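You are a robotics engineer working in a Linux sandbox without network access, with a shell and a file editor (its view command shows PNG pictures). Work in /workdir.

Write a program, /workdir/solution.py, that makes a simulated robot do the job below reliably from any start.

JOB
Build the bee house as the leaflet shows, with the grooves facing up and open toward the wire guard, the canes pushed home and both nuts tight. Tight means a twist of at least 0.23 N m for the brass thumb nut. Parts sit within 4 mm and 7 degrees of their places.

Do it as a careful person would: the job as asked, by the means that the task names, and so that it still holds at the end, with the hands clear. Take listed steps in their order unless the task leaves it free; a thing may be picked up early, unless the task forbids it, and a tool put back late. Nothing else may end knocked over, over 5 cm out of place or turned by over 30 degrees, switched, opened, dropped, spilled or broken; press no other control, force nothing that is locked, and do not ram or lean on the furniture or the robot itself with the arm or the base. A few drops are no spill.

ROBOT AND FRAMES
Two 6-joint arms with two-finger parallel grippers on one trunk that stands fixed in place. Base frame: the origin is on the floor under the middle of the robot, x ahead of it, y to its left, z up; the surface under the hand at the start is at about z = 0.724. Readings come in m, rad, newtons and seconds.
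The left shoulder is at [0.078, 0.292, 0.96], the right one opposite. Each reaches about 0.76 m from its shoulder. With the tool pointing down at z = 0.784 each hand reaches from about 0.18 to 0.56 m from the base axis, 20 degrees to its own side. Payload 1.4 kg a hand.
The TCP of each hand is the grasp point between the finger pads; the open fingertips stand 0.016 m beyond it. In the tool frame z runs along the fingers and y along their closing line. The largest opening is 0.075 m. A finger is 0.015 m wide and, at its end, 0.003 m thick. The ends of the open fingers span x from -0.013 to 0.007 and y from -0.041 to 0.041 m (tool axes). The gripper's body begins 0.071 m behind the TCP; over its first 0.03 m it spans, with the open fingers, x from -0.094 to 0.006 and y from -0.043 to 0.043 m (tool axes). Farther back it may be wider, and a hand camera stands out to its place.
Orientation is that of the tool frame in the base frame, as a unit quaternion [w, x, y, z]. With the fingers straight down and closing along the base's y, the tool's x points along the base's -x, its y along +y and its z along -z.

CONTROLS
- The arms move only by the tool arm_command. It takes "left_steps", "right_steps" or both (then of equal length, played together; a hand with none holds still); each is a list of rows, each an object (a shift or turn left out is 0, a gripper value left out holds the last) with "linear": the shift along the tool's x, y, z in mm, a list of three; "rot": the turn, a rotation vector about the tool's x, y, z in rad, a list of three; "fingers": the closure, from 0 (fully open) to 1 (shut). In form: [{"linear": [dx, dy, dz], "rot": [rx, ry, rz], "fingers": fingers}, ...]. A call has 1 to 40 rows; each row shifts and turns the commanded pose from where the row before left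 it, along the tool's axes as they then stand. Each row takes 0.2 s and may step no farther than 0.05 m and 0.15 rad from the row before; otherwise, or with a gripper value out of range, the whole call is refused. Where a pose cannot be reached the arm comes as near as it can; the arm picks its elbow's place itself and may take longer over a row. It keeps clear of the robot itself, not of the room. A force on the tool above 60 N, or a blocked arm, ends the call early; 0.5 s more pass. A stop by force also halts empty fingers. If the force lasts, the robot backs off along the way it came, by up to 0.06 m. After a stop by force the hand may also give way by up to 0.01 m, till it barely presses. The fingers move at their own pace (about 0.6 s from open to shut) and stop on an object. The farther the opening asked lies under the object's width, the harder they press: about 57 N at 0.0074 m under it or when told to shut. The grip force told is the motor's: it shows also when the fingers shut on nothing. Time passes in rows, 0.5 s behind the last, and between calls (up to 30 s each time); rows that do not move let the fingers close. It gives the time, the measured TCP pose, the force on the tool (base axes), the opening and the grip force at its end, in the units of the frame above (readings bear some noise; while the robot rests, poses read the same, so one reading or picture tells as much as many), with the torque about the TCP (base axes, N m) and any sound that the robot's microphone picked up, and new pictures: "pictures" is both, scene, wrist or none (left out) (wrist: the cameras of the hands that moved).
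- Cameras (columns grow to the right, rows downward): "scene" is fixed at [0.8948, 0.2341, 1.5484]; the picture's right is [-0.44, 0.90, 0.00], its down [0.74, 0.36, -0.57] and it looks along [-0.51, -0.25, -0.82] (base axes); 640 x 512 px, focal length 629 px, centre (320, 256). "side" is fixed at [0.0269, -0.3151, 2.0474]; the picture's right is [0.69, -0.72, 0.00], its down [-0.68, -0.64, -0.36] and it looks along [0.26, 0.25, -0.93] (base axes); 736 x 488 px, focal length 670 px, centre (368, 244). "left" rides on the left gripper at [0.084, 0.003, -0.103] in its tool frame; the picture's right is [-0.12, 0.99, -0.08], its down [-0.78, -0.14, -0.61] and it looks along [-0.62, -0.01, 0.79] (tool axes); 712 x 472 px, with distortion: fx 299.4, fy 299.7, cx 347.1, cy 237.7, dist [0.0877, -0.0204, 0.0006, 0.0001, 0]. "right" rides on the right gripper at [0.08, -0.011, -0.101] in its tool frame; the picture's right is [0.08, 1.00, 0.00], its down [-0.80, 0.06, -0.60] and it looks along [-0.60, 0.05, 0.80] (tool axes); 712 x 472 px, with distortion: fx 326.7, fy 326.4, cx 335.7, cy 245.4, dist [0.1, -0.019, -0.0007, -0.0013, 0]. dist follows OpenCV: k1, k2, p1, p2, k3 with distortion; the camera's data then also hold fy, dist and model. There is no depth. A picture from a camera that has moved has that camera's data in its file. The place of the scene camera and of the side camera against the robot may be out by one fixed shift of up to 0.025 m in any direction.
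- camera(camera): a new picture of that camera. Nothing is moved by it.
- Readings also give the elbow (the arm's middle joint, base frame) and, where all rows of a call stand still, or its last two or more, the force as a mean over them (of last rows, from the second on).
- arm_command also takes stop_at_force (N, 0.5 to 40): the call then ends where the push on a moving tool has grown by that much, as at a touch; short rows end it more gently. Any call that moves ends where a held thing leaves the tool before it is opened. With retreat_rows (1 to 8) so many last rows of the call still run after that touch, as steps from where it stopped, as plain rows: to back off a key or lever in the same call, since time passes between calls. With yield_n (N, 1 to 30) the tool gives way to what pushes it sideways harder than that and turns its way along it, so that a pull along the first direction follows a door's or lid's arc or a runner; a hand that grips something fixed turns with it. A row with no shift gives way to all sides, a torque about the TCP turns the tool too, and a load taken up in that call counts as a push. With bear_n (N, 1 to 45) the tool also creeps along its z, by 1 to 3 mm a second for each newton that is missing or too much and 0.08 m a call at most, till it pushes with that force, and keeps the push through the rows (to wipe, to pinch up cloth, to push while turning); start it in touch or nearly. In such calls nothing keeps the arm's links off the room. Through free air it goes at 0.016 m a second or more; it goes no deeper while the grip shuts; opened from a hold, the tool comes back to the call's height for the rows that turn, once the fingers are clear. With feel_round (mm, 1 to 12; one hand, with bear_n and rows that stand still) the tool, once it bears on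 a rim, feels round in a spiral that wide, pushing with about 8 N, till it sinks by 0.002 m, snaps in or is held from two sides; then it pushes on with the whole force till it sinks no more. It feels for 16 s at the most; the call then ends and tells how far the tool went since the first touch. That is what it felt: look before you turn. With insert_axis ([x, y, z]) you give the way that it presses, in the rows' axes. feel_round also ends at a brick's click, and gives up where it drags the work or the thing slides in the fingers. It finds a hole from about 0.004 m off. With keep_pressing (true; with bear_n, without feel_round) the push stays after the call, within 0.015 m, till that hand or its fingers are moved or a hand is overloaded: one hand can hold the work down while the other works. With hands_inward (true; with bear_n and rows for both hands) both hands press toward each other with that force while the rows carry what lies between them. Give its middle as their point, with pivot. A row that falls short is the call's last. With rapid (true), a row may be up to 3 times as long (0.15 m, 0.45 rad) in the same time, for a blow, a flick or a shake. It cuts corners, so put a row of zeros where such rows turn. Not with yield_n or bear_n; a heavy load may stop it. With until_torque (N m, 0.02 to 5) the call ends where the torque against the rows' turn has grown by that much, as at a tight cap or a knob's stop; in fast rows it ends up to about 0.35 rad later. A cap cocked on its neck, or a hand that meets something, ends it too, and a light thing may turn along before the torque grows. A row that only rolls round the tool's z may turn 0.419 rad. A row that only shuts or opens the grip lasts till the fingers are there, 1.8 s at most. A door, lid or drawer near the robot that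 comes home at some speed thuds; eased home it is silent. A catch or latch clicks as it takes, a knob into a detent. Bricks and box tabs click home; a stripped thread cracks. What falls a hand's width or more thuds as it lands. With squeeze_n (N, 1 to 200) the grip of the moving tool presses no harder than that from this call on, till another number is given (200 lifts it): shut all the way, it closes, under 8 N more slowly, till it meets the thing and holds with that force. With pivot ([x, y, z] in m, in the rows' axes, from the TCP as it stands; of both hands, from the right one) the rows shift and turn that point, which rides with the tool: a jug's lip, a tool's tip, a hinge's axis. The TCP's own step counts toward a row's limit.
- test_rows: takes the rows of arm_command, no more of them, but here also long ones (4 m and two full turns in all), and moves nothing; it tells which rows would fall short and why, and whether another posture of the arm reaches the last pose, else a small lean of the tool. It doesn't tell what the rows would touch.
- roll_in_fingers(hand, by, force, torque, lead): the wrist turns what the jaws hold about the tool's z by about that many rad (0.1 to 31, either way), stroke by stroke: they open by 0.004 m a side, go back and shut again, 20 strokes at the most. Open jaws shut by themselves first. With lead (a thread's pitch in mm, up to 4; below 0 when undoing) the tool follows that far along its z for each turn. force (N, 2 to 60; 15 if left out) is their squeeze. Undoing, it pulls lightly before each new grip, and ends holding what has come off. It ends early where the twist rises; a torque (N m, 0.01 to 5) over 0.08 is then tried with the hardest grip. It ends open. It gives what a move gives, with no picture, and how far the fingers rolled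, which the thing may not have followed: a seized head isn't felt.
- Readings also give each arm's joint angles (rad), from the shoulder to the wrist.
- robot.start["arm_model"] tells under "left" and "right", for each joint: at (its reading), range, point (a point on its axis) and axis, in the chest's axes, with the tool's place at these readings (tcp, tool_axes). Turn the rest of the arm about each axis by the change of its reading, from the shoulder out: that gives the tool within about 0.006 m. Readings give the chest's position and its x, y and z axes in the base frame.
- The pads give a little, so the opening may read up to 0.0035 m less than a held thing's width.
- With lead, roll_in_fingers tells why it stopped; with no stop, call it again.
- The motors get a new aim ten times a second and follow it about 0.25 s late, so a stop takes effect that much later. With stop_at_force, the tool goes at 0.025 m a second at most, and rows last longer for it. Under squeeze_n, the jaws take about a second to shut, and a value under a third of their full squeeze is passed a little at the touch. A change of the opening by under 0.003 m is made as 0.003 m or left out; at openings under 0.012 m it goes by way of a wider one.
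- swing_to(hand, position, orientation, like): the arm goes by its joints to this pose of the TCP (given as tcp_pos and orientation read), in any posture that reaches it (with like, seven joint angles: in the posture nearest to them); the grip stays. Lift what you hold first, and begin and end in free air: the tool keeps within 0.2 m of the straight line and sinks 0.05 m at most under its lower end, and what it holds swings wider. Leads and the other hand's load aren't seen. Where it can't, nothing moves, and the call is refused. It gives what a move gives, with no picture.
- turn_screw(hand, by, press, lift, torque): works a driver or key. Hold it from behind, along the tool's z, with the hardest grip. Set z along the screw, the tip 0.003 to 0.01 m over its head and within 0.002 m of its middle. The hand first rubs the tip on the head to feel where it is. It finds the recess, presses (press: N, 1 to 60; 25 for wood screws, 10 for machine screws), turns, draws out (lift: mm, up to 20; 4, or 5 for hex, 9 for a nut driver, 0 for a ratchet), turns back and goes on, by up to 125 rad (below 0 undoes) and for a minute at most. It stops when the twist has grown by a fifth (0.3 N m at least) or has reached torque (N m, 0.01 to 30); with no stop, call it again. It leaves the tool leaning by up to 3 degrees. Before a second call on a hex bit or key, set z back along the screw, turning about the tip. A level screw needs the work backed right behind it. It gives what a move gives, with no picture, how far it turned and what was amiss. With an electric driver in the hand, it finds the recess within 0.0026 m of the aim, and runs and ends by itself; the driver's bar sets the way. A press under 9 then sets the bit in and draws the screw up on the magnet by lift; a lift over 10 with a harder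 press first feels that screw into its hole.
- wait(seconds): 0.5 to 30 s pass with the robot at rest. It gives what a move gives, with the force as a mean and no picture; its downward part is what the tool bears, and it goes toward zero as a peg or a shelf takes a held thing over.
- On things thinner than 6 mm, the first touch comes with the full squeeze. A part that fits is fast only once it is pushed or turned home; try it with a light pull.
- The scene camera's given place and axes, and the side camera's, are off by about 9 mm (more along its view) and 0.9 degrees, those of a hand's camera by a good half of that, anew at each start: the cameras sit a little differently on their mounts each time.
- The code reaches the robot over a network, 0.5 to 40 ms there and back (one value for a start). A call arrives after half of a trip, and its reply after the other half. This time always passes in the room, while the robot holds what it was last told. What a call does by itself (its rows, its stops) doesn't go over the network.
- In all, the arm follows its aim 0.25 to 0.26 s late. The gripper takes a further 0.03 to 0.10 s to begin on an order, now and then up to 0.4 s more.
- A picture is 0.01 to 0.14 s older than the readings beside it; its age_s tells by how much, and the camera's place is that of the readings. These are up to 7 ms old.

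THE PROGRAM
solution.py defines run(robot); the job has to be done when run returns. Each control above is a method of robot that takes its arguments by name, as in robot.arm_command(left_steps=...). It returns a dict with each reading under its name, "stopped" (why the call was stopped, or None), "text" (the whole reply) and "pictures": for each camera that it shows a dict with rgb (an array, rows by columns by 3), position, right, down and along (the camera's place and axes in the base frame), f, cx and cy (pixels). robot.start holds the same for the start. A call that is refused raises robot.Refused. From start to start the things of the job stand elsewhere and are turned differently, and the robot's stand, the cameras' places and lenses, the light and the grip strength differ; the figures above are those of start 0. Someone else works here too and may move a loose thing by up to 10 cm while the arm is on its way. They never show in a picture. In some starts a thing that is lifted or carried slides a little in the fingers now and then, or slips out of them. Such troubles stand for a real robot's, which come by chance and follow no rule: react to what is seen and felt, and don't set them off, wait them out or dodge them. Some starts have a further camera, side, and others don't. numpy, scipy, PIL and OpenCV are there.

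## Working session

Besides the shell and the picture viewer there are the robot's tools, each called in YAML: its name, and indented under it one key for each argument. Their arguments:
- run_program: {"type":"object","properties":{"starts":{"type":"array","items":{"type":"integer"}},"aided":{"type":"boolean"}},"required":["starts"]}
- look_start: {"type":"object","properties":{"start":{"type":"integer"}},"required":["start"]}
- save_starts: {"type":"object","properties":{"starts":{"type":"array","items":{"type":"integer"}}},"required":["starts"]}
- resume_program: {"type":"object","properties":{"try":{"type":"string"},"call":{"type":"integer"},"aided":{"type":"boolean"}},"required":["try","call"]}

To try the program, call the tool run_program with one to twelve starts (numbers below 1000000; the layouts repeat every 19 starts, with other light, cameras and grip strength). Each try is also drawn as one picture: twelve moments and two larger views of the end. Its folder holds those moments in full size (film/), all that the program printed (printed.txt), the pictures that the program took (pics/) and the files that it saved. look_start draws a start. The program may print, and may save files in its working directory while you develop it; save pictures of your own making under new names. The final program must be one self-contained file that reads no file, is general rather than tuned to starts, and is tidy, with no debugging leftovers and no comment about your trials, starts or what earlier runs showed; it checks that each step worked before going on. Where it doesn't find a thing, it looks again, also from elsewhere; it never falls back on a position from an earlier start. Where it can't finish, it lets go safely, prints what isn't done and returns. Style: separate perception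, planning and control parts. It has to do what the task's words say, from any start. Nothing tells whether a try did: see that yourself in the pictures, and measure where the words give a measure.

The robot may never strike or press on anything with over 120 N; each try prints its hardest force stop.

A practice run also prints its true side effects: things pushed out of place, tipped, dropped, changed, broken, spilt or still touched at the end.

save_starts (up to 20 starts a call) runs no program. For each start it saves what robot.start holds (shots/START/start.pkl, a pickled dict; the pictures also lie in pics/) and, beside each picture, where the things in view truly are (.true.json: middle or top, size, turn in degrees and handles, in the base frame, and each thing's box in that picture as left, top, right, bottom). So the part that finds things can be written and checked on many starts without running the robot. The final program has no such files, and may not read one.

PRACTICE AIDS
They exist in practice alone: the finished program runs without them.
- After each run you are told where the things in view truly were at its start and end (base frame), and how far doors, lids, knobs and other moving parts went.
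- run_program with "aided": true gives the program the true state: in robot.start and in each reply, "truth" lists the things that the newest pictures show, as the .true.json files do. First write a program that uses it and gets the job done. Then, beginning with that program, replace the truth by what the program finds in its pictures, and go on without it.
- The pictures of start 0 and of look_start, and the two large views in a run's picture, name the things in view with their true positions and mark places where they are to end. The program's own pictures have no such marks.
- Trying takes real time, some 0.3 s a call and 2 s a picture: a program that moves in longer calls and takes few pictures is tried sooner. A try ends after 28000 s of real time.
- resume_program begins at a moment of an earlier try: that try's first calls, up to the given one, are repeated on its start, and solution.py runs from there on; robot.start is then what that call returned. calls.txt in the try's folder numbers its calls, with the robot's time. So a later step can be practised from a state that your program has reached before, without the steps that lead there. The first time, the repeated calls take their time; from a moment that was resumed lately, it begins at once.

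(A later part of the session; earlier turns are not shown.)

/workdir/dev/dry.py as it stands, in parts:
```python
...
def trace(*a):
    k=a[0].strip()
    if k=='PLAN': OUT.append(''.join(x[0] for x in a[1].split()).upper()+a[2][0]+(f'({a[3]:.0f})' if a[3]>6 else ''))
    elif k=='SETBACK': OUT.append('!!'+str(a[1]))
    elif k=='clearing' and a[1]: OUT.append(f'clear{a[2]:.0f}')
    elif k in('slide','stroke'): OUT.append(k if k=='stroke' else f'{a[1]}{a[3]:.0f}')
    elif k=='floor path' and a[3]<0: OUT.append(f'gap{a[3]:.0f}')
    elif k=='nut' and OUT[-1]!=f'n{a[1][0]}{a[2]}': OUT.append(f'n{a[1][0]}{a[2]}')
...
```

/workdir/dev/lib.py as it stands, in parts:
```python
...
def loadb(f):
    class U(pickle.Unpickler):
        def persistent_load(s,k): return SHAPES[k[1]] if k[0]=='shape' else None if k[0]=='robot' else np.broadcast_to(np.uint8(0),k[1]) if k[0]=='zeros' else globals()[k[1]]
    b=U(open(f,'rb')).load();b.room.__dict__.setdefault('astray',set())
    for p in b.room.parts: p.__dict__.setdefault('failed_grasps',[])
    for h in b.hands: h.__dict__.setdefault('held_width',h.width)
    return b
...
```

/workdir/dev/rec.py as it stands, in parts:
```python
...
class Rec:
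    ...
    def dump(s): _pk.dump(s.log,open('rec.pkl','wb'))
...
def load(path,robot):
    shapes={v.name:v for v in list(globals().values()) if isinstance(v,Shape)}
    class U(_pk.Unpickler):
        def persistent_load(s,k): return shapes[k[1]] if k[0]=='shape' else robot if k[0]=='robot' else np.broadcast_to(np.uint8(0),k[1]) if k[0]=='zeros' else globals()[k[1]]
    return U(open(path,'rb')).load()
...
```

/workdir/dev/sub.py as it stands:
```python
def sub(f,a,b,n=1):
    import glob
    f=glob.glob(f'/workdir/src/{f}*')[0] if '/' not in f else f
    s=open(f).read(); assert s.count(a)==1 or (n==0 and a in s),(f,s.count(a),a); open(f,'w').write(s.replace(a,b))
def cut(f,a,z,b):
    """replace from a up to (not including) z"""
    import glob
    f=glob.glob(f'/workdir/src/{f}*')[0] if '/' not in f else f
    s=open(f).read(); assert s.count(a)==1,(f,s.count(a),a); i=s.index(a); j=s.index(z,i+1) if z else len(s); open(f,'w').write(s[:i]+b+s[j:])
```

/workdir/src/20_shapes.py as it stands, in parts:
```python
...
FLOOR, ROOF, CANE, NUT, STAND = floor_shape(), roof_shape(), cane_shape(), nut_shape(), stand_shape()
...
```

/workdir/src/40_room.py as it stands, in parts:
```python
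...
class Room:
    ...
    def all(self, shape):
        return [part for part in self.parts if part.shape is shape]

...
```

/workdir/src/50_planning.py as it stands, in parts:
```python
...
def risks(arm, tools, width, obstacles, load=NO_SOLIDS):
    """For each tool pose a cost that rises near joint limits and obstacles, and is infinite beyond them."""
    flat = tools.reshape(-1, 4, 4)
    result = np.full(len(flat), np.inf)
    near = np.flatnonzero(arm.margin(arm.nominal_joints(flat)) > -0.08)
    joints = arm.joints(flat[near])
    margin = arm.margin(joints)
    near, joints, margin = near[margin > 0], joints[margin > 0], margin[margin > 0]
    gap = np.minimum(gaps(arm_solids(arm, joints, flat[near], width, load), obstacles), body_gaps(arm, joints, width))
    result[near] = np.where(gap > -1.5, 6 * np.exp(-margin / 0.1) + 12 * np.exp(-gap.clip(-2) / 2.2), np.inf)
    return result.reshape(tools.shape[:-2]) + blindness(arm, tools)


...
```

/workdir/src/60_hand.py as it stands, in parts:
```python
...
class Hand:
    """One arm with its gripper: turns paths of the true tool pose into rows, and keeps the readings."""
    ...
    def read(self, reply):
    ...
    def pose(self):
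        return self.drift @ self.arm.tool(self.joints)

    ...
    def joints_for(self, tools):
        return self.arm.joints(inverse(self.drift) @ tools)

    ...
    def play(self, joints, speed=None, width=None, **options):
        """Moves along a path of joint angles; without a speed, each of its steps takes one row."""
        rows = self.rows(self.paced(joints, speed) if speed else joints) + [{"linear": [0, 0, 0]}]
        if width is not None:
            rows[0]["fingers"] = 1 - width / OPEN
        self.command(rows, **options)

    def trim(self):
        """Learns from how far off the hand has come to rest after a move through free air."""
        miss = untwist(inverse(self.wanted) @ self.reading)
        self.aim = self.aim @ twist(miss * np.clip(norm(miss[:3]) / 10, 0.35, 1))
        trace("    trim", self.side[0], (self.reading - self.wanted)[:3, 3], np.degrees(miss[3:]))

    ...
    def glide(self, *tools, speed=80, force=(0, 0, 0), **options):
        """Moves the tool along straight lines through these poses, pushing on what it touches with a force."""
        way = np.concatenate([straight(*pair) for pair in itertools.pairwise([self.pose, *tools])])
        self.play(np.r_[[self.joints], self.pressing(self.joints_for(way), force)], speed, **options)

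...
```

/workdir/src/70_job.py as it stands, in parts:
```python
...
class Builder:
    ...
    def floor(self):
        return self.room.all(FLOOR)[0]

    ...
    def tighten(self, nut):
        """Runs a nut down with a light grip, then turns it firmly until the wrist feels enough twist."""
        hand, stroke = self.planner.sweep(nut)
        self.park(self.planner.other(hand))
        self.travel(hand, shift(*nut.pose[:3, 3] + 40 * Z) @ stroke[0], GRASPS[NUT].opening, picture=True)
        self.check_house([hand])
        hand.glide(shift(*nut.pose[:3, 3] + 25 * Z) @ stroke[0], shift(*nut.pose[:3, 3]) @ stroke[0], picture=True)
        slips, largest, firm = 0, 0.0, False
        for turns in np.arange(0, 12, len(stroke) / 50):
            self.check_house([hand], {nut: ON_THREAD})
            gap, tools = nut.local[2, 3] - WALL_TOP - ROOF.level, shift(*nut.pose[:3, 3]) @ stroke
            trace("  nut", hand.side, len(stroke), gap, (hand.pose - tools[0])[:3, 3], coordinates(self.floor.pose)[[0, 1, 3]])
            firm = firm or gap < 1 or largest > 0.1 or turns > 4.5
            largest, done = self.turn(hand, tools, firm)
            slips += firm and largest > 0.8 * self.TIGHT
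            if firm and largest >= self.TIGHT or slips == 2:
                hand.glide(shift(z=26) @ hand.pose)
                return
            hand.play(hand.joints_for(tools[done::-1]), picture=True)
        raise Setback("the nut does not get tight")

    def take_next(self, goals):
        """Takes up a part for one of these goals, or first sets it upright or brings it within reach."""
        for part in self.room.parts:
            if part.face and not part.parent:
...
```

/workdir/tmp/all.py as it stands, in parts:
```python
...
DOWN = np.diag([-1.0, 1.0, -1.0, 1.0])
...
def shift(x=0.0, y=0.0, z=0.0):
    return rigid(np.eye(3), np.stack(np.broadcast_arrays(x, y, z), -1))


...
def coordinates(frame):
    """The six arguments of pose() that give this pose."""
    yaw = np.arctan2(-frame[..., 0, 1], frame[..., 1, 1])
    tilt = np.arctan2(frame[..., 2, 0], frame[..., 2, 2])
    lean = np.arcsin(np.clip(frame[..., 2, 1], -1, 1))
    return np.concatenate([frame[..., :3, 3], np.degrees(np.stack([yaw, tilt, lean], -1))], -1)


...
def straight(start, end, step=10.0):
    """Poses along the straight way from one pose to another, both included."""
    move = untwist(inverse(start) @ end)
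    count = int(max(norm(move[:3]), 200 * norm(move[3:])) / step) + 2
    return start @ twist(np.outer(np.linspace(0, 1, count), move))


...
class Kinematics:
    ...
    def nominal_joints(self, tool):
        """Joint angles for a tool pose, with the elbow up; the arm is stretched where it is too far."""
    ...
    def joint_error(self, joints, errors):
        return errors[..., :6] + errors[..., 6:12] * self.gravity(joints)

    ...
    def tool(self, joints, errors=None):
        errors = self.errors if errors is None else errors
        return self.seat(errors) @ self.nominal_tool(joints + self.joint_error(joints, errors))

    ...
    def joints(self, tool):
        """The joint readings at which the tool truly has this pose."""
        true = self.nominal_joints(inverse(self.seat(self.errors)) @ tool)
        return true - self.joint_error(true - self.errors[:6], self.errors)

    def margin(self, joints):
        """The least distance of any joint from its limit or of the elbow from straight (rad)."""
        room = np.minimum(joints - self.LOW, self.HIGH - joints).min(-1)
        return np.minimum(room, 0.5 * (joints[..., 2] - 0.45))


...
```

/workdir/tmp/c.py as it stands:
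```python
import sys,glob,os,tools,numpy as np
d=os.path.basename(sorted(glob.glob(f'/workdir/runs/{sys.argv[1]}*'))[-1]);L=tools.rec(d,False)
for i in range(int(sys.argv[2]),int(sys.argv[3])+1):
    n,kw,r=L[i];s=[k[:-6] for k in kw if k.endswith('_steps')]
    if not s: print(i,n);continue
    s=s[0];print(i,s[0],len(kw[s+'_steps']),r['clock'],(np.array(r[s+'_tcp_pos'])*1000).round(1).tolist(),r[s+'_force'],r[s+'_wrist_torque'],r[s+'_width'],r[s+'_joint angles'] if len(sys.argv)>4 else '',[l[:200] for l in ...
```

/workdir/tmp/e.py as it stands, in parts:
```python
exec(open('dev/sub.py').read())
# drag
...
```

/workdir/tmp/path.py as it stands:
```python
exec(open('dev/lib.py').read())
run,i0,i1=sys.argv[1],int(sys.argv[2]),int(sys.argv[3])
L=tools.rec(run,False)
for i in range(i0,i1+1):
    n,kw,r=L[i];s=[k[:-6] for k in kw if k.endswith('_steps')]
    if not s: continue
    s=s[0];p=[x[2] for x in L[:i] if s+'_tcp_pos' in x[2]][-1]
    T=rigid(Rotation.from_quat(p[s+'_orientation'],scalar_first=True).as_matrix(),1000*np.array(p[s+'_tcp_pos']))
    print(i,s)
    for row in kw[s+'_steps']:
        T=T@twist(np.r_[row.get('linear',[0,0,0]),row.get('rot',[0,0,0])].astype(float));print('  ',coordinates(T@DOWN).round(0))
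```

```bash
cd /workdir && ./py tmp/c.py 059_start152 500 511; ./py tmp/path.py 059_start152 508 511; cat > tmp/pr5.py <<'E'
exec(open('dev/lib.py').read())
b=loadb('runs/059_start152/state510.pkl');h=b.hands[1]
for n in b.room.all(NUT): print(n.pose[:3,3],n.local[:3,3])
print(b.room.table,coordinates(b.floor.pose),coordinates(h.pose@DOWN),coordinates(h.arm.tool(h.joints)@DOWN),coordinates(h.reading@DOWN),coordinates(h.aim@DOWN))
E
./py tmp/pr5.py
```

```text
500 r 31 1322.7 [421.2, 26.3, 873.2] [3.6, 4.1, 0.1] [-0.03, -0.02, -0.01] 0.035  []
501 r 1 1323.9 [419.5, 22.7, 871.7] [0.4, 0.3, -0.5] [-0.04, -0.02, -0.02] 0.0221  []
502 r 4 1325.2 [415.6, 24.2, 866.7] [-0.3, -0.9, 12.5] [0.49, -0.31, 0.07] 0.0221  []
503 r 5 1326.8 [415.9, 23.9, 865.2] [-2.8, -3.3, 13.7] [0.64, -0.35, 0.25] 0.0221  []
504 r 3 1327.9 [415.8, 24.8, 865.0] [-3.7, -1.9, 11.8] [0.58, -0.47, 0.26] 0.0221  []
505 r 3 1329.1 [414.9, 27.3, 865.0] [0.3, 2.0, 13.3] [0.24, -0.23, 0.19] 0.0221  []
506 r 3 1330.3 [414.4, 28.1, 864.5] [-3.3, -1.4, 12.7] [0.35, -0.36, 0.35] 0.0221  []
507 r 3 1331.6 [414.1, 28.9, 864.0] [-6.0, -3.2, 11.4] [0.4, -0.85, 0.46] 0.0221  []
508 r 4 1332.9 [418.3, 29.5, 868.0] [-2.9, -3.4, 1.5] [0.38, -0.61, -0.06] 0.0221  []
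509 r 1 1333.9 [420.3, 32.1, 866.9] [3.9, 3.5, 0.6] [-0.01, 0.03, 0.06] 0.0341  []
510 r 5 1335.4 [440.5, 48.5, 882.5] [-0.9, -1.5, -1.2] [0.3, -0.29, 0.0] 0.0342  []
511 r 15 1339.5 [421.7, -46.0, 912.2] [2.8, 2.0, 0.3] [0.01, -0.01, -0.01] 0.0401  []
508 right
   [420.  36. 887. 104.   4.  -4.]
   [425.  43. 910. 106.   5.  -7.]
   [425.  43. 910. 106.   5.  -7.]
   [425.  43. 910. 106.   5.  -7.]
509 right
   [418.  30. 868. 102.   3.  -1.]
510 right
   [426.  35. 874. 103.   3.  -2.]
   [427.  35. 883. 103.   3.  -2.]
   [427.  35. 892. 103.   3.  -2.]
   [426.  35. 896. 103.   3.  -2.]
   [426.  35. 896. 103.   3.  -2.]
511 right
   [460.  63. 885. 102.   8. -10.]
   [456.  55. 897. 102.   8. -10.]
   [450.  43. 913. 102.   8. -10.]
   [438.  18. 910. 103.   8. -10.]
   [440.  10. 910. 109.   7. -10.]
   [442.   3. 910. 115.   5. -11.]
   [442.  -4. 909. 122.   4. -11.]
   [442. -11. 908. 129.   2. -11.]
   [441. -17. 906. 136.   1. -11.]
   [439. -22. 904. 142.  -1. -10.]
   [437. -27. 903. 147.  -2. -10.]
   [436. -30. 901. 151.  -2. -10.]
   [434. -33. 900. 154.  -3.  -9.]
   [434. -33. 900. 155.  -3.  -9.]
   [434. -33. 900. 155.  -3.  -9.]
[402.39 -70.64 838.87] [ 24.93 -34.69 112.91]
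[406.72  -1.22 839.07] [ 24.81  34.87 112.63]
726.7272890177663 [380.12 -33.69 726.13  -3.67   0.17   0.39] [430.2   25.86 880.52 100.1    2.41  -1.74] [430.26  26.   880.31 100.08   2.44  -1.77] [440.5   48.5  882.5  102.43   5.61  -5.51] [421.54  30.09 890.18 102.36   2.87  -1.66]
```

```bash
cd /workdir && ./tr 059_start152 | grep "  nut " | cut -c1-130; ./py tmp/c.py 059_start152 482 486;./py tmp/c.py 059_start152 495 500 j; ./py tmp/c.py 059_start152 508 510 j; ls runs/059_start152/film; ./ov 059_start152 0.9 o0470_r:350:150:1050:750 o0485_r:350:150:1050:750 o0500_r:350:150:1050:750 o0511_r:350:150:1050:750
```

```text
338   nut right 31 5.43 [0.76 -1.0 1.8] [377.5 -32.4 -4.4]
343   nut right 31 4.68 [-0.64 1.9 0.45] [378.1 -32.6 -4.5]
348   nut right 31 4.21 [0.79 0.71 1.9] [378.5 -32.8 -4.5]
353   nut right 31 3.16 [1.0 1.1 2.0] [378.3 -32.8 -4.6]
358   nut right 31 2.40 [1.9 0.91 1.1] [378.4 -32.9 -4.6]
363   nut right 31 1.80 [2.6 0.60 2.4] [378.4 -33.1 -4.5]
368   nut right 31 0.92 [1.7 1.4 2.5] [378.3 -33.2 -4.5]
383   nut right 31 0.17 [2.7 2.5 2.1] [378.6 -33.1 -4.4]
398   nut right 31 -0.62 [2.0 1.2 2.0] [378.8 -33.1 -4.3]
413   nut right 31 -1.14 [2.4 1.3 2.8] [379.5 -33.4 -3.9]
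425   nut right 31 5.03 [2.2 1.8 2.5] [378.8 -33.5 -3.5]
430   nut right 31 4.11 [0.99 2.9 2.0] [379.3 -33.6 -3.7]
435   nut right 31 3.48 [2.6 2.1 2.6] [379.6 -33.7 -3.7]
440   nut right 31 2.79 [3.6 1.9 2.3] [379.6 -33.9 -3.7]
445   nut right 31 1.98 [3.1 2.6 2.2] [379.6 -33.9 -3.7]
450   nut right 31 1.28 [3.8 1.8 2.4] [379.8 -34.0 -3.7]
455   nut right 31 0.58 [3.9 2.0 1.2] [379.7 -34.1 -3.6]
470   nut right 31 -0.16 [3.4 2.8 2.9] [380.0 -34.0 -3.6]
485   nut right 31 -0.76 [4.7 3.7 2.4] [380.0 -33.8 -3.7]
500   nut right 31 -1.37 [5.1 3.7 2.1] [380.1 -33.7 -3.7]
518   nut right 30 -1.31 [0.21 -0.85 0.26] [388.2 1.9 -19.4]
482 r 4 1286.9 [414.6, 19.2, 870.3] [0.0, 1.9, 14.1] [-0.16, 0.01, 0.04] 0.022  []
483 r 4 1288.2 [416.7, 21.8, 873.8] [-6.5, -6.0, -0.5] [0.52, -0.56, 0.02] 0.022  []
484 r 1 1289.2 [419.3, 23.0, 875.8] [-0.3, 0.7, 0.4] [0.01, 0.02, 0.01] 0.035  []
485 r 31 1295.9 [420.7, 26.1, 873.8] [0.7, 0.9, 0.9] [0.0, -0.03, 0.0] 0.035  []
486 r 1 1297.1 [419.4, 22.4, 873.3] [-3.6, -2.5, 0.4] [0.09, -0.16, -0.04] 0.0221  []
495 r 5 1310.8 [417.1, 17.9, 867.9] [-1.4, 0.1, 12.5] [0.3, -0.35, 0.03] 0.022 [0.634, 0.88, 0.0, 1.014, 1.187, 1.555, 1.258] []
496 r 5 1312.3 [415.2, 19.1, 868.7] [-0.6, -0.3, 12.6] [0.28, -0.44, 0.06] 0.022 [0.635, 0.792, 0.0, 1.169, 1.126, 1.555, 1.674] []
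497 r 4 1313.7 [414.6, 19.8, 869.8] [1.5, 1.2, 13.2] [-0.16, 0.12, 0.02] 0.022 [0.642, 0.735, 0.0, 1.271, 1.079, 1.55, 1.974] []
498 r 4 1315.0 [416.7, 22.0, 873.4] [-3.5, -1.5, -0.2] [0.3, -0.46, -0.04] 0.022 [0.642, 0.747, 0.0, 1.234, 1.103, 1.55, 1.962] []
499 r 1 1315.9 [417.6, 23.3, 875.0] [-3.9, -3.3, -0.8] [0.02, -0.01, -0.01] 0.035 [0.642, 0.747, 0.0, 1.227, 1.105, 1.545, 1.962] []
500 r 31 1322.7 [421.2, 26.3, 873.2] [3.6, 4.1, 0.1] [-0.03, -0.02, -0.01] 0.035 [0.81, 0.733, 0.0, 1.255, 1.068, 1.553, -2.042] []
508 r 4 1332.9 [418.3, 29.5, 868.0] [-2.9, -3.4, 1.5] [0.38, -0.61, -0.06] 0.0221 [0.81, 1.033, 0.0, 0.719, 1.34, 1.543, -0.974] []
509 r 1 1333.9 [420.3, 32.1, 866.9] [3.9, 3.5, 0.6] [-0.01, 0.03, 0.06] 0.0341 [0.81, 1.04, 0.0, 0.71, 1.333, 1.541, -0.981] []
510 r 5 1335.4 [440.5, 48.5, 882.5] [-0.9, -1.5, -1.2] [0.3, -0.29, 0.0] 0.0342 [0.803, 1.155, 0.0, 0.422, 1.429, 1.541, -0.988] []
00_0s.png
01_67s.png
02_105s.png
03_164s.png
04_231s.png
05_323s.png
06_509s.png
07_697s.png
08_904s.png
09_1065s.png
10_1244s.png
11_1412s.png
```

View /workdir/tmp/a.png

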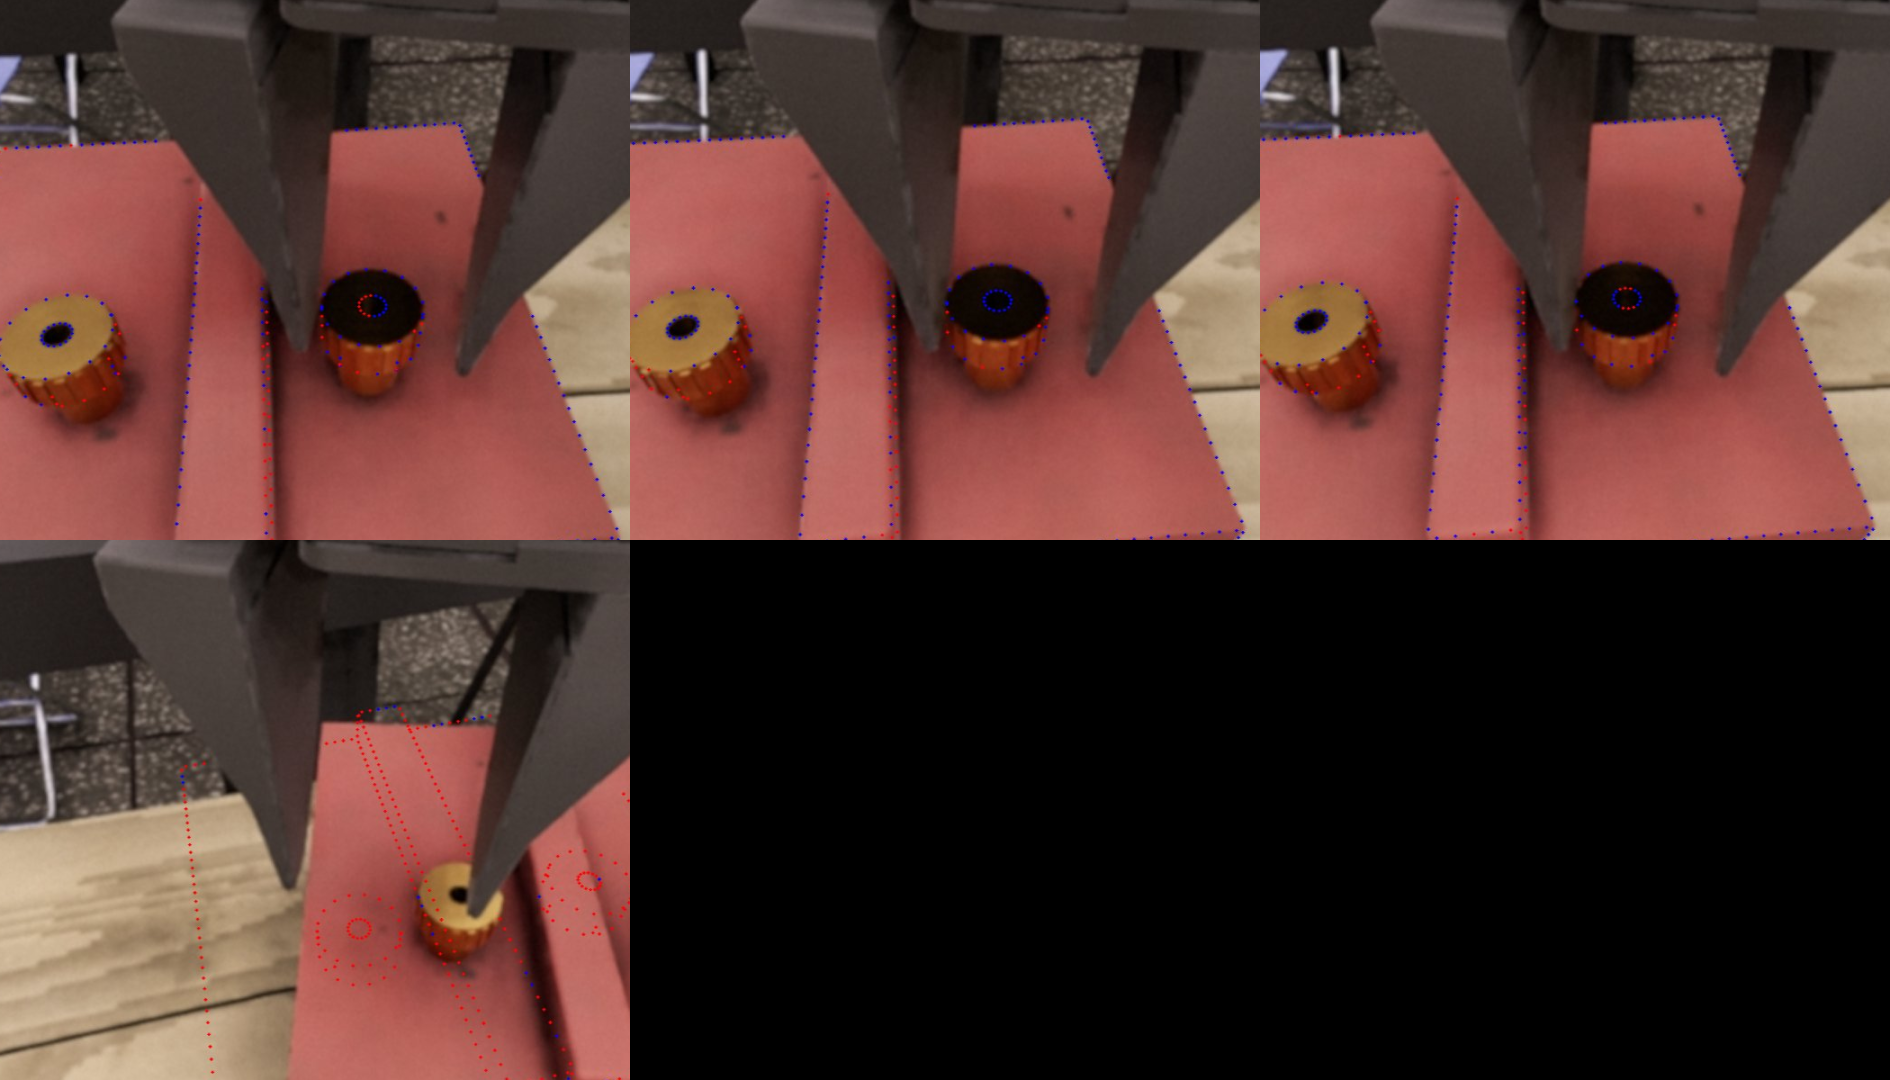

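```bash
cd /workdir && cat > dev/e14.py <<'E'
def main(robot):
    l=Hand(robot,'left');l.glide(pose(230,340,1000)@DOWN,speed=200)
    h=Hand(robot,'right');h.arm.errors=h.arm.errors*0
    for x,y,z,yaw,d in ((395,5,900,102,(1,1,1.5)),(520,-60,880,0,(2,1,0))):
        T=pose(x,y,z,yaw)@DOWN
        if yaw==0:
            while h.arm.nominal_joints(T)[2]>0.85: T=shift(*d)@T
        h.glide(shift(-30,-30)@h.pose,shift(-30,-30)@T,T,speed=200);h.trim()
        for i in range(16):
            T=shift(*np.array(d)*1.3)@T
            try: h.play(np.array([h.joints,h.arm.nominal_joints(T)]))
            except Setback as e: trace(e)
            trace(h.arm.nominal_joints(h.aim)[1:4],h.joints[1:4],(h.reading-h.aim)[:3,3])
            if h.arm.nominal_joints(T)[2]<0.25: break
E
./mk e14
```

```text
2457 solution.py
```

run_program:
  starts: [152]

```text
start 152: the program ran to its end; ended at 26 s after 19 calls; force stops 0; side effects: none; picture: runs/060_start152/film.png
truly, at the start (base frame, m): bee house floor middle [0.5, -0.059, 0.787], turned -98.0 degrees; pale nest tray middle [0.316, 0.156, 0.732], turned 76.0 degrees; pale nest tray middle [0.327, -0.199, 0.732], turned -89.0 degrees; pale nest tray middle [0.289, -0.282, 0.732], turned 76.0 degrees; dark nest tray middle [0.363, 0.223, 0.732], turned 82.0 degrees; dark nest tray middle [0.293, -0.372, 0.732], turned -112.0 degrees; dark nest tray middle [0.315, -0.006, 0.732], turned 48.0 degrees; cane block middle [0.321, -0.112, 0.736], turned 90.0 degrees; cane block middle [0.325, 0.085, 0.736], turned -110.0 degrees; bamboo cane middle [0.534, 0.351, 0.736], turned -93.0 degrees; bamboo cane middle [0.532, 0.321, 0.736], turned -93.0 degrees; bamboo cane middle [0.53, 0.288, 0.736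], turned -93.0 degrees; bamboo cane middle [0.528, 0.256, 0.736], turned -93.0 degrees; short wall middle [0.496, -0.196, 0.775], turned -3.0 degrees; long wall middle [0.491, -0.28, 0.775], turned -3.0 degrees; short wall middle [0.493, -0.252, 0.775], turned -3.0 degrees
truly, at the end (base frame, m): bee house floor middle [0.5, -0.059, 0.787], turned -98.0 degrees; pale nest tray middle [0.316, 0.156, 0.732], turned 76.0 degrees; pale nest tray middle [0.327, -0.199, 0.732], turned -89.0 degrees; pale nest tray middle [0.289, -0.282, 0.732], turned 76.0 degrees; dark nest tray middle [0.363, 0.223, 0.732], turned 82.0 degrees; dark nest tray middle [0.293, -0.372, 0.732], turned -112.0 degrees; dark nest tray middle [0.315, -0.006, 0.732], turned 48.0 degrees; cane block middle [0.321, -0.112, 0.736], turned 90.0 degrees; cane block middle [0.325, 0.085, 0.736], turned -110.0 degrees; bamboo cane middle [0.534, 0.351, 0.736], turned -93.0 degrees; bamboo cane middle [0.532, 0.321, 0.736], turned -93.0 degrees; bamboo cane middle [0.53, 0.288, 0.736], turned -93.0 degrees; bamboo cane middle [0.528, 0.256, 0.736], turned -93.0 degrees; short wall middle [0.496, -0.196, 0.775], turned -3.0 degrees; long wall middle [0.491, -0.28, 0.775], turned -3.0 degrees; short wall middle [0.493, -0.252, 0.775], turned -3.0 degrees
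CRASH
real 16 in calls 16 calls 20
```

```bash
cd /workdir && ./tr 060_start152
```

```text
2     trim r [1.8 -1.1 -1.1] [0.09 -0.07 0.23]
3 [0.91 0.83 1.4] [0.91 0.83 1.4] [1.1 0.05 1.3]
4 [0.92 0.80 1.4] [0.92 0.80 1.4] [0.94 0.07 1.3]
5 [0.94 0.77 1.4] [0.93 0.77 1.4] [1.3 1.2 1.9]
6 [0.95 0.73 1.5] [0.95 0.72 1.4] [5.9 5.8 1.4]
7 [0.97 0.69 1.5] [0.97 0.69 1.4] [9.0 9.9 1.2]
8 [0.99 0.64 1.5] [0.98 0.65 1.4] [14.2 12.0 0.81]
9 [1.0 0.59 1.5] [1.00 0.61 1.4] [17.4 15.6 1.1]
10 [1.0 0.54 1.6] [1.00 0.62 1.4] [14.7 13.1 -2.9]
11 the right hand was held up
11 [1.00 0.62 1.4] [1.00 0.62 1.4] [0.00 0.00 0.00]
12 the right hand was held up
12 [0.99 0.63 1.4] [0.99 0.63 1.4] [0.00 0.00 0.00]
13 the right hand was held up
13 [0.99 0.65 1.4] [0.99 0.65 1.4] [0.00 0.00 0.00]
14 the right hand was held up
14 [0.98 0.65 1.4] [0.98 0.65 1.4] [0.00 0.00 0.00]
15 the right hand was held up
15 [0.97 0.68 1.4] [0.97 0.68 1.4] [0.00 0.00 0.00]
16 the right hand was held up
16 [0.96 0.69 1.4] [0.96 0.69 1.4] [0.00 0.00 0.00]
17 the right hand was held up
17 [0.96 0.69 1.4] [0.96 0.69 1.4] [0.00 0.00 0.00]
18 the right hand was held up
18 [0.95 0.71 1.4] [0.95 0.71 1.4] [0.00 0.00 0.00]
19 Traceback (most recent call last):
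  File "solution.py", line 1877, in play
    self.command(rows, **options)
    ~~~~~~~~~~~~^^^^^^^^^^^^^^^^^
  File "solution.py", line 1870, in command
    raise Setback(f"the {self.side} hand was held up")
<run_path>.Setback: the right hand was held up
```

```bash
cd /workdir && ./py tmp/c.py 060_start152 5 12 j | cut -c1-330; cat > tmp/q3.py <<'E'
import glob,os,tools,numpy as np,pickle
Q=[]
for d in sorted(glob.glob('/workdir/runs/05[0-9]_start*')):
    try: L=tools.rec(os.path.basename(d),False)
    except Exception as e: continue
    for i,(n,kw,r) in enumerate(L):
        for s in ('left','right'):
            if s+'_steps' in kw and s+'_joint angles' in r: Q.append([s=='right',*np.delete(r[s+'_joint angles'],2),int(d.split('start')[1]),i])
Q=np.array(Q);pickle.dump(Q,open('tmp/Q.pkl','wb'))
np.set_printoptions(precision=3,suppress=True,linewidth=200)
for lo in np.arange(-2.2,2.2,.2):
    print(round(lo,1),*[np.sort(Q[(Q[:,0]==s)&(Q[:,6]>=lo)&(Q[:,6]<lo+.2),4])[-6:] for s in (0,1)])
print(Q[:,1:7].min(0),Q[:,1:7].max(0))
E
./py tmp/q3.py; python3 -c "
import pickle;s=pickle.load(open('/workdir/shots/0/start.pkl','rb'));print([(j['range']) for j in s['arm_model']['right']['joints']] if 'joints' in s['arm_model']['right'] else s['arm_model']['right'])"
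```

```text
5 r 2 11.3 [400.3, 9.9, 905.3] [-1.5, -1.8, -1.0] [0.02, -0.04, 0.0] 0.075 [0.817, 0.932, 0.0, 0.764, 1.438, 1.571, -0.963] []
6 r 2 12.3 [405.5, 16.5, 906.7] [-2.2, -2.1, -0.7] [0.1, -0.07, 0.04] 0.075 [0.819, 0.951, 0.0, 0.723, 1.436, 1.571, -0.962] []
7 r 2 13.2 [411.2, 20.6, 908.5] [-1.4, -1.1, -1.0] [0.13, -0.15, 0.01] 0.075 [0.815, 0.967, 0.0, 0.686, 1.436, 1.571, -0.965] []
8 r 2 14.2 [416.3, 25.4, 910.0] [-2.4, -2.1, -1.2] [0.22, -0.21, -0.05] 0.075 [0.815, 0.984, 0.0, 0.648, 1.436, 1.571, -0.965] []
9 r 2 15.1 [420.7, 30.4, 912.2] [-1.4, -1.8, -1.4] [0.24, -0.24, 0.0] 0.075 [0.815, 0.998, 0.0, 0.609, 1.435, 1.571, -0.965] []
10 r 2 16.0 [419.0, 29.5, 910.0] [-0.5, 0.5, -1.0] [0.22, -0.22, -0.02] 0.075 [0.817, 0.998, 0.0, 0.62, 1.435, 1.569, -0.965] []
11 r 2 16.8 [419.0, 29.5, 910.0] [0.2, -1.2, -1.1] [0.19, -0.22, -0.01] 0.075 [0.817, 0.998, 0.0, 0.62, 1.435, 1.569, -0.965] ['right hand out of reach, approached as far as the arm can: row 1 (row 1: joint 4 at its end (1 is at the shoulder); short by 0.004 m and 0.0 rad)']
12 r 2 17.5 [417.0, 29.0, 909.8] [-0.9, -0.8, -1.6] [0.24, -0.25, -0.02] 0.075 [0.819, 0.995, 0.0, 0.627, 1.436, 1.573, -0.962] ['right hand out of reach, approached as far as the arm can: row 1 (row 1: joint 4 at its end (1 is at the shoulder); short by 0.015 m and 0.087 rad)']
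-2.2 [1.112 1.112 1.114 1.161 1.164 1.178] [1.136 1.152 1.166 1.223 1.225 1.262]
-2.0 [1.414 1.421 1.438 1.442 1.443 1.463] [1.326 1.34  1.347 1.354 1.408 1.419]
-1.8 [1.354 1.358 1.367 1.377 1.381 1.405] [1.304 1.304 1.319 1.321 1.326 1.403]
-1.6 [1.23  1.241 1.244 1.337 1.419 1.532] [1.241 1.297 1.297 1.312 1.319 1.37 ]
-1.4 [1.178 1.183 1.196 1.232 1.257 1.321] [1.302 1.328 1.337 1.403 1.412 1.499]
-1.2 [1.103 1.168 1.197 1.237 1.384 1.529] [1.25  1.251 1.253 1.255 1.286 1.368]
-1.0 [1.251 1.251 1.264 1.304 1.314 1.396] [1.339 1.34  1.342 1.342 1.351 1.429]
-0.8 [1.283 1.299 1.318 1.319 1.532 1.532] [1.314 1.326 1.328 1.333 1.344 1.421]
-0.6 [1.314 1.316 1.326 1.332 1.37  1.372] [1.215 1.253 1.255 1.257 1.269 1.269]
-0.4 [1.415 1.415 1.417 1.421 1.428 1.433] [1.478 1.478 1.48  1.482 1.482 1.487]
-0.2 [1.426 1.428 1.428 1.482 1.484 1.531] [1.424 1.424 1.424 1.426 1.429 1.433]
0.0 [1.361 1.367 1.368 1.372 1.377 1.484] [1.374 1.384 1.388 1.389 1.435 1.482]
0.2 [1.473 1.475 1.475 1.475 1.477 1.51 ] [1.461 1.471 1.478 1.482 1.497 1.499]
0.4 [1.431 1.435 1.436 1.438 1.445 1.447] [1.395 1.398 1.4   1.408 1.47  1.506]
0.6 [1.438 1.442 1.443 1.466 1.47  1.529] [1.41  1.412 1.414 1.414 1.414 1.414]
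0.8 [1.292 1.309 1.316 1.368 1.368 1.443] [1.248 1.25  1.26  1.262 1.269 1.302]
1.0 [1.306 1.326 1.389 1.408 1.414 1.529] [1.178 1.178 1.178 1.18  1.18  1.281]
1.2 [1.396 1.396 1.398 1.398 1.403 1.408] [1.182 1.187 1.187 1.192 1.234 1.527]
1.4 [1.257 1.262 1.288 1.34  1.368 1.436] [1.138 1.141 1.147 1.152 1.192 1.197]
1.6 [1.344 1.354 1.37  1.377 1.377 1.389] [1.194 1.208 1.21  1.218 1.222 1.234]
1.8 [1.393 1.395 1.405 1.408 1.412 1.468] [1.159 1.159 1.161 1.162 1.176 1.211]
2.0 [1.183 1.183 1.251 1.293 1.311 1.316] [1.155 1.161 1.162 1.171 1.173 1.175]
[-1.101 -0.658  0.283 -0.892  0.735 -2.054] [1.477 1.466 2.794 1.532 2.335 2.044]
{'at': [0.61069, 0.39636, 0.0, 1.47166, 1.26501, 1.56521, 0.61017], 'range': [[-2.58309, 3.01942], [-1.53589, 2.05949], [0.0, 0.0], [0.03491, 3.05433], [-1.53589, 1.53589], [0.03491, 3.10669], [-2.05949, 2.05949]], 'point': [[0.06, -0.3, -0.0409], [0.0764, -0.2885, 0.0], [0.0764, -0.2885, 0.0], [0.1599, -0.2301, 0.2435], [0.3662, -0.0857, 0.2291], [0.3991, -0.0627, 0.1555], [0.3669, -0.085, 0.1198]], 'axis': [[0.0, 0.0, 1.0], [-0.5734, 0.8193, 0.0], [0.0, 0.0, 0.0], [-0.5734, 0.8193, 0.0], [-0.5734, 0.8193, 0.0], [-0.8192, -0.5734, -0.0085], [0.0037, 0.0095, -0.9999]], 'slides': [False, False, False, False, False, False, False], 'tcp': [0.3234, -0.0838, -0.0113], 'tool_axes': [[-1.0, -0.0005, -0.0037], [-0.0005, 1.0, 0.0095], [0.0037, 0.0095, -0.9999]]}
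```

```bash
cd /workdir && cat > tmp/pr6.py <<'E'
exec(open('dev/lib.py').read())
Q=pickle.load(open('tmp/Q.pkl','rb'))
for d in sorted(glob.glob('/workdir/runs/05[0-9]_start*')):
    if not os.path.exists(d+'/state8.pkl'): continue
    b=loadb(d+'/state8.pkl');n=int(d.split('start')[1]);o=[]
    for s,h in enumerate(b.hands):
        q=Q[(Q[:,0]==s)&(Q[:,7]==n),1:7];t=q+h.arm.joint_error(q,h.arm.errors)
        o+=['|',h.arm.errors[[3,5]],'q3 %.3f %.3f'%(q[:,3].max(),t[:,3].max()),'q5 %.2f %.2f %.2f %.2f'%(q[:,5].min(),t[:,5].min(),q[:,5].max(),t[:,5].max())]
    print(n,*o)
E
./py tmp/pr6.py
```

```text
61 | [-0.05 -0.01] q3 1.428 1.374 q5 -1.29 -1.30 1.81 1.80 | [-0.05 -0.02] q3 1.433 1.383 q5 -2.00 -2.02 2.03 2.01
62 | [0.02 0.03] q3 1.417 1.430 q5 -1.81 -1.79 1.82 1.85 | [-0.03  0.05] q3 1.478 1.445 q5 -1.77 -1.72 1.89 1.94
65 | [-0.04 -0.04] q3 1.529 1.492 q5 -1.77 -1.81 1.74 1.70 | [0.   0.03] q3 1.408 1.406 q5 -1.84 -1.81 1.87 1.90
67 | [ 0.03 -0.06] q3 1.470 1.504 q5 -1.65 -1.71 2.04 1.98 | [0.02 0.01] q3 1.445 1.466 q5 -2.04 -2.02 2.00 2.02
81 | [0.02 0.01] q3 1.414 1.428 q5 -1.93 -1.91 1.96 1.97 | [-0.04  0.05] q3 1.499 1.462 q5 -1.98 -1.94 1.90 1.94
84 | [-0.03 -0.05] q3 1.532 1.498 q5 -1.98 -2.03 1.90 1.85 | [0.01 0.03] q3 1.415 1.421 q5 -1.94 -1.91 1.91 1.95
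87 | [ 0.04 -0.05] q3 1.463 1.507 q5 -2.02 -2.07 1.69 1.63 | [0.04 0.1 ] q3 1.415 1.459 q5 -1.97 -1.87 1.92 2.02
91 | [-0.04  0.06] q3 1.442 1.408 q5 -1.78 -1.73 1.53 1.59 | [ 0.02 -0.03] q3 1.527 1.538 q5 -2.00 -2.02 2.00 1.98
82 | [-0.   -0.06] q3 1.414 1.405 q5 -2.02 -2.08 2.00 1.94 | [-0.04 -0.06] q3 1.424 1.382 q5 -2.01 -2.07 2.01 1.96
83 | [ 0.06 -0.06] q3 1.438 1.503 q5 -2.01 -2.07 2.01 1.95 | [-0.01  0.07] q3 1.414 1.399 q5 -1.99 -1.92 1.89 1.95
85 | [ 0.04 -0.01] q3 1.412 1.448 q5 -1.81 -1.82 1.05 1.04 | [ 0.04 -0.01] q3 1.482 1.515 q5 -1.93 -1.94 1.83 1.82
92 | [0.02 0.02] q3 1.529 1.544 q5 -2.03 -2.01 1.87 1.89 | [0.04 0.06] q3 1.499 1.539 q5 -0.56 -0.51 1.99 2.04
101 | [-0.01 -0.06] q3 1.410 1.403 q5 -2.00 -2.05 1.97 1.91 | [-0.04 -0.05] q3 1.417 1.375 q5 -2.00 -2.05 1.89 1.84
104 | [ 0.05 -0.02] q3 1.414 1.461 q5 -1.86 -1.88 1.62 1.61 | [ 0.03 -0.  ] q3 1.419 1.451 q5 -2.03 -2.04 1.98 1.98
106 | [ 0.05 -0.06] q3 1.412 1.452 q5 -1.74 -1.80 1.92 1.86 | [0.05 0.1 ] q3 1.412 1.458 q5 -1.73 -1.63 1.67 1.77
111 | [0.02 0.03] q3 1.443 1.461 q5 -2.03 -2.01 1.86 1.89 | [0.05 0.06] q3 1.482 1.533 q5 -1.96 -1.91 1.99 2.04
107 | [-0.05 -0.05] q3 1.443 1.396 q5 -2.00 -2.05 2.02 1.97 | [-0.02 -0.02] q3 1.435 1.411 q5 -1.92 -1.95 1.97 1.94
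109 | [-0.01  0.01] q3 1.532 1.518 q5 -1.94 -1.93 1.96 1.97 | [ 0.04 -0.04] q3 1.422 1.458 q5 -2.04 -2.08 1.97 1.93
96 | [ 0.03 -0.1 ] q3 1.484 1.516 q5 -1.92 -2.01 1.97 1.87 | [-0.    0.04] q3 1.452 1.450 q5 -2.04 -2.00 1.98 2.02
97 | [0.03 0.01] q3 1.510 1.539 q5 -1.95 -1.93 1.96 1.98 | [0.04 0.03] q3 1.429 1.469 q5 -1.97 -1.93 1.91 1.94
112 | [ 0.   -0.03] q3 1.442 1.446 q5 -1.99 -2.02 2.04 2.01 | [ 0.02 -0.02] q3 1.435 1.455 q5 -1.97 -1.99 1.93 1.91
113 | [-0.   -0.02] q3 1.415 1.404 q5 -1.13 -1.14 1.32 1.30 | [0.04 0.08] q3 1.407 1.443 q5 -1.58 -1.51 1.86 1.94
114 | [0.04 0.03] q3 1.477 1.516 q5 -1.52 -1.49 1.98 2.02 | [0.07 0.04] q3 1.414 1.484 q5 -2.02 -1.98 2.00 2.04
117 | [ 0.06 -0.01] q3 1.408 1.469 q5 -2.05 -2.06 2.00 2.00 | [0.   0.01] q3 1.450 1.452 q5 -1.96 -1.95 1.90 1.91
125 | [ 0.04 -0.05] q3 1.415 1.455 q5 -2.02 -2.07 2.03 1.97 | [0.04 0.09] q3 1.419 1.459 q5 -1.94 -1.85 1.96 2.05
129 | [-0.03  0.06] q3 1.415 1.375 q5 -1.42 -1.36 1.10 1.16 | [ 0.03 -0.02] q3 1.506 1.531 q5 -1.99 -2.01 2.02 2.00
132 | [ 0.   -0.04] q3 1.482 1.483 q5 -1.97 -2.00 1.98 1.94 | [0.04 0.07] q3 1.403 1.436 q5 -2.02 -1.95 1.98 2.06
133 | [0.03 0.03] q3 1.436 1.468 q5 -2.02 -1.99 2.00 2.03 | [0.08 0.03] q3 1.410 1.482 q5 -2.00 -1.97 2.01 2.05
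151 | [-0.   -0.03] q3 1.419 1.417 q5 -1.99 -2.03 1.91 1.87 | [0.04 0.08] q3 1.410 1.445 q5 -2.02 -1.95 1.99 2.07
152 | [0.03 0.03] q3 1.421 1.450 q5 -1.58 -1.55 1.86 1.89 | [0.08 0.03] q3 1.429 1.507 q5 -2.04 -2.01 2.01 2.05
```

```bash
cd /workdir && cat > tmp/ed.py <<'E'
exec(open('dev/sub.py').read())
sub('10','''        """The least distance of any joint from its limit or of the elbow from straight (rad)."""
        room = np.minimum(joints - self.LOW, self.HIGH - joints).min(-1)
''','''        """The least distance of any joint, as read or as it truly is, from its limit or of the elbow from straight."""
        both = np.array([joints, joints + 1.2 * self.errors[:6]])
        room = np.minimum(both - self.LOW, self.HIGH - both).min((0, -1))
''')
sub('50','arm.margin(arm.nominal_joints(flat)) > -0.08','arm.margin(arm.nominal_joints(flat) - arm.errors[:6]) > -0.08')
sub('70','''            slips += firm and largest > 0.8 * self.TIGHT
            if firm and largest >= self.TIGHT or slips == 2:
                hand.glide(shift(z=26) @ hand.pose)
                return
            hand.play(hand.joints_for(tools[done::-1]), picture=True)
''','''            hand.play(hand.joints_for(tools[done::-1]), picture=True)
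            hand.trim()
            slips += firm and largest > 0.8 * self.TIGHT
            if firm and largest >= self.TIGHT or slips == 2:
                return hand.glide(shift(z=35) @ tools[0])
''')
E
python3 tmp/ed.py; cat > tmp/slips.py <<'E'
import glob,os,tools,re,numpy as np
for d in sorted(glob.glob('/workdir/runs/0[4-9][0-9]_start*')):
    try: L=tools.rec(os.path.basename(d),False);T=open(d+'/trace.txt').read()
    except Exception as e: continue
    P=[(int(a),b) for a,b in re.findall(r'^(\d+) (?:PLAN|righting) (\D*?) (?:left|right|\d)',T,re.M)]
    o=[]
    for i,(n,kw,r) in enumerate(L):
        if 'left the tool' in str(r.get('stopped')):
            s=[k[:-6] for k in kw if k.endswith('_steps')][0];p=[x[2] for x in L[:i] if s+'_tcp_pos' in x[2]][-1]
            o.append(f"{i}:{([b for a,b in P if a<i] or ['?'])[-1]}#{sum(a<i for a,b in P)} r{r['stopped'].split()[3]}/{len(kw[s+'_steps'])} dz{1000*(r[s+'_tcp_pos'][2]-p[s+'_tcp_pos'][2]):.0f}")
    if o: print(d[14:],len(P),o)
E
./py tmp/slips.py; ./py tmp/c.py 059_start133 249 252 | cut -c1-200;  ./ov 059_start133 0.65 o0248_r o0252_r o0253_r o0254_r
```

```text
046_start13 22 ['377:nut#22 r13/13 dz-13']
046_start4 2 ['25:dark tray#2 r6/21 dz75']
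046_start6 25 ['138:cane block#13 r5/5 dz36']
047_start18 0 ['105:?#0 r5/9 dz55']
249 r 7 733.7 [494.0, -190.7, 834.4] [-0.8, -0.6, 0.9] [-0.01, 0.01, 0.02] 0.0221  []
250 r 1 734.6 [494.5, -190.6, 834.2] [-0.8, 0.3, 0.8] [-0.01, 0.01, 0.06] 0.0071  []
251 r 9 736.1 [495.1, -190.0, 903.9] [0.5, 0.1, -1.5] [0.0, -0.04, 0.01] 0.0  ['stopped in row 5 (right hand): the held thing left the tool; the commanded pose is now the measured one']
252 r 8 738.7 [397.3, -190.0, 937.0] [2.1, 0.5, 0.1] [-0.03, 0.06, -0.05] 0.0748  []Traceback (most recent call last):
  File "/workdir/tmp/slips.py", line 9, in <module>
    s=[k[:-6] for k in kw if k.endswith('_steps')][0];p=[x[2] for x in L[:i] if s+'_tcp_pos' in x[2]][-1]
      ~~~~~~~~~~~~~~~~~~~~~~~~~~~~~~~~~~~~~~~~~~~~^^^
IndexError: list index out of range
```

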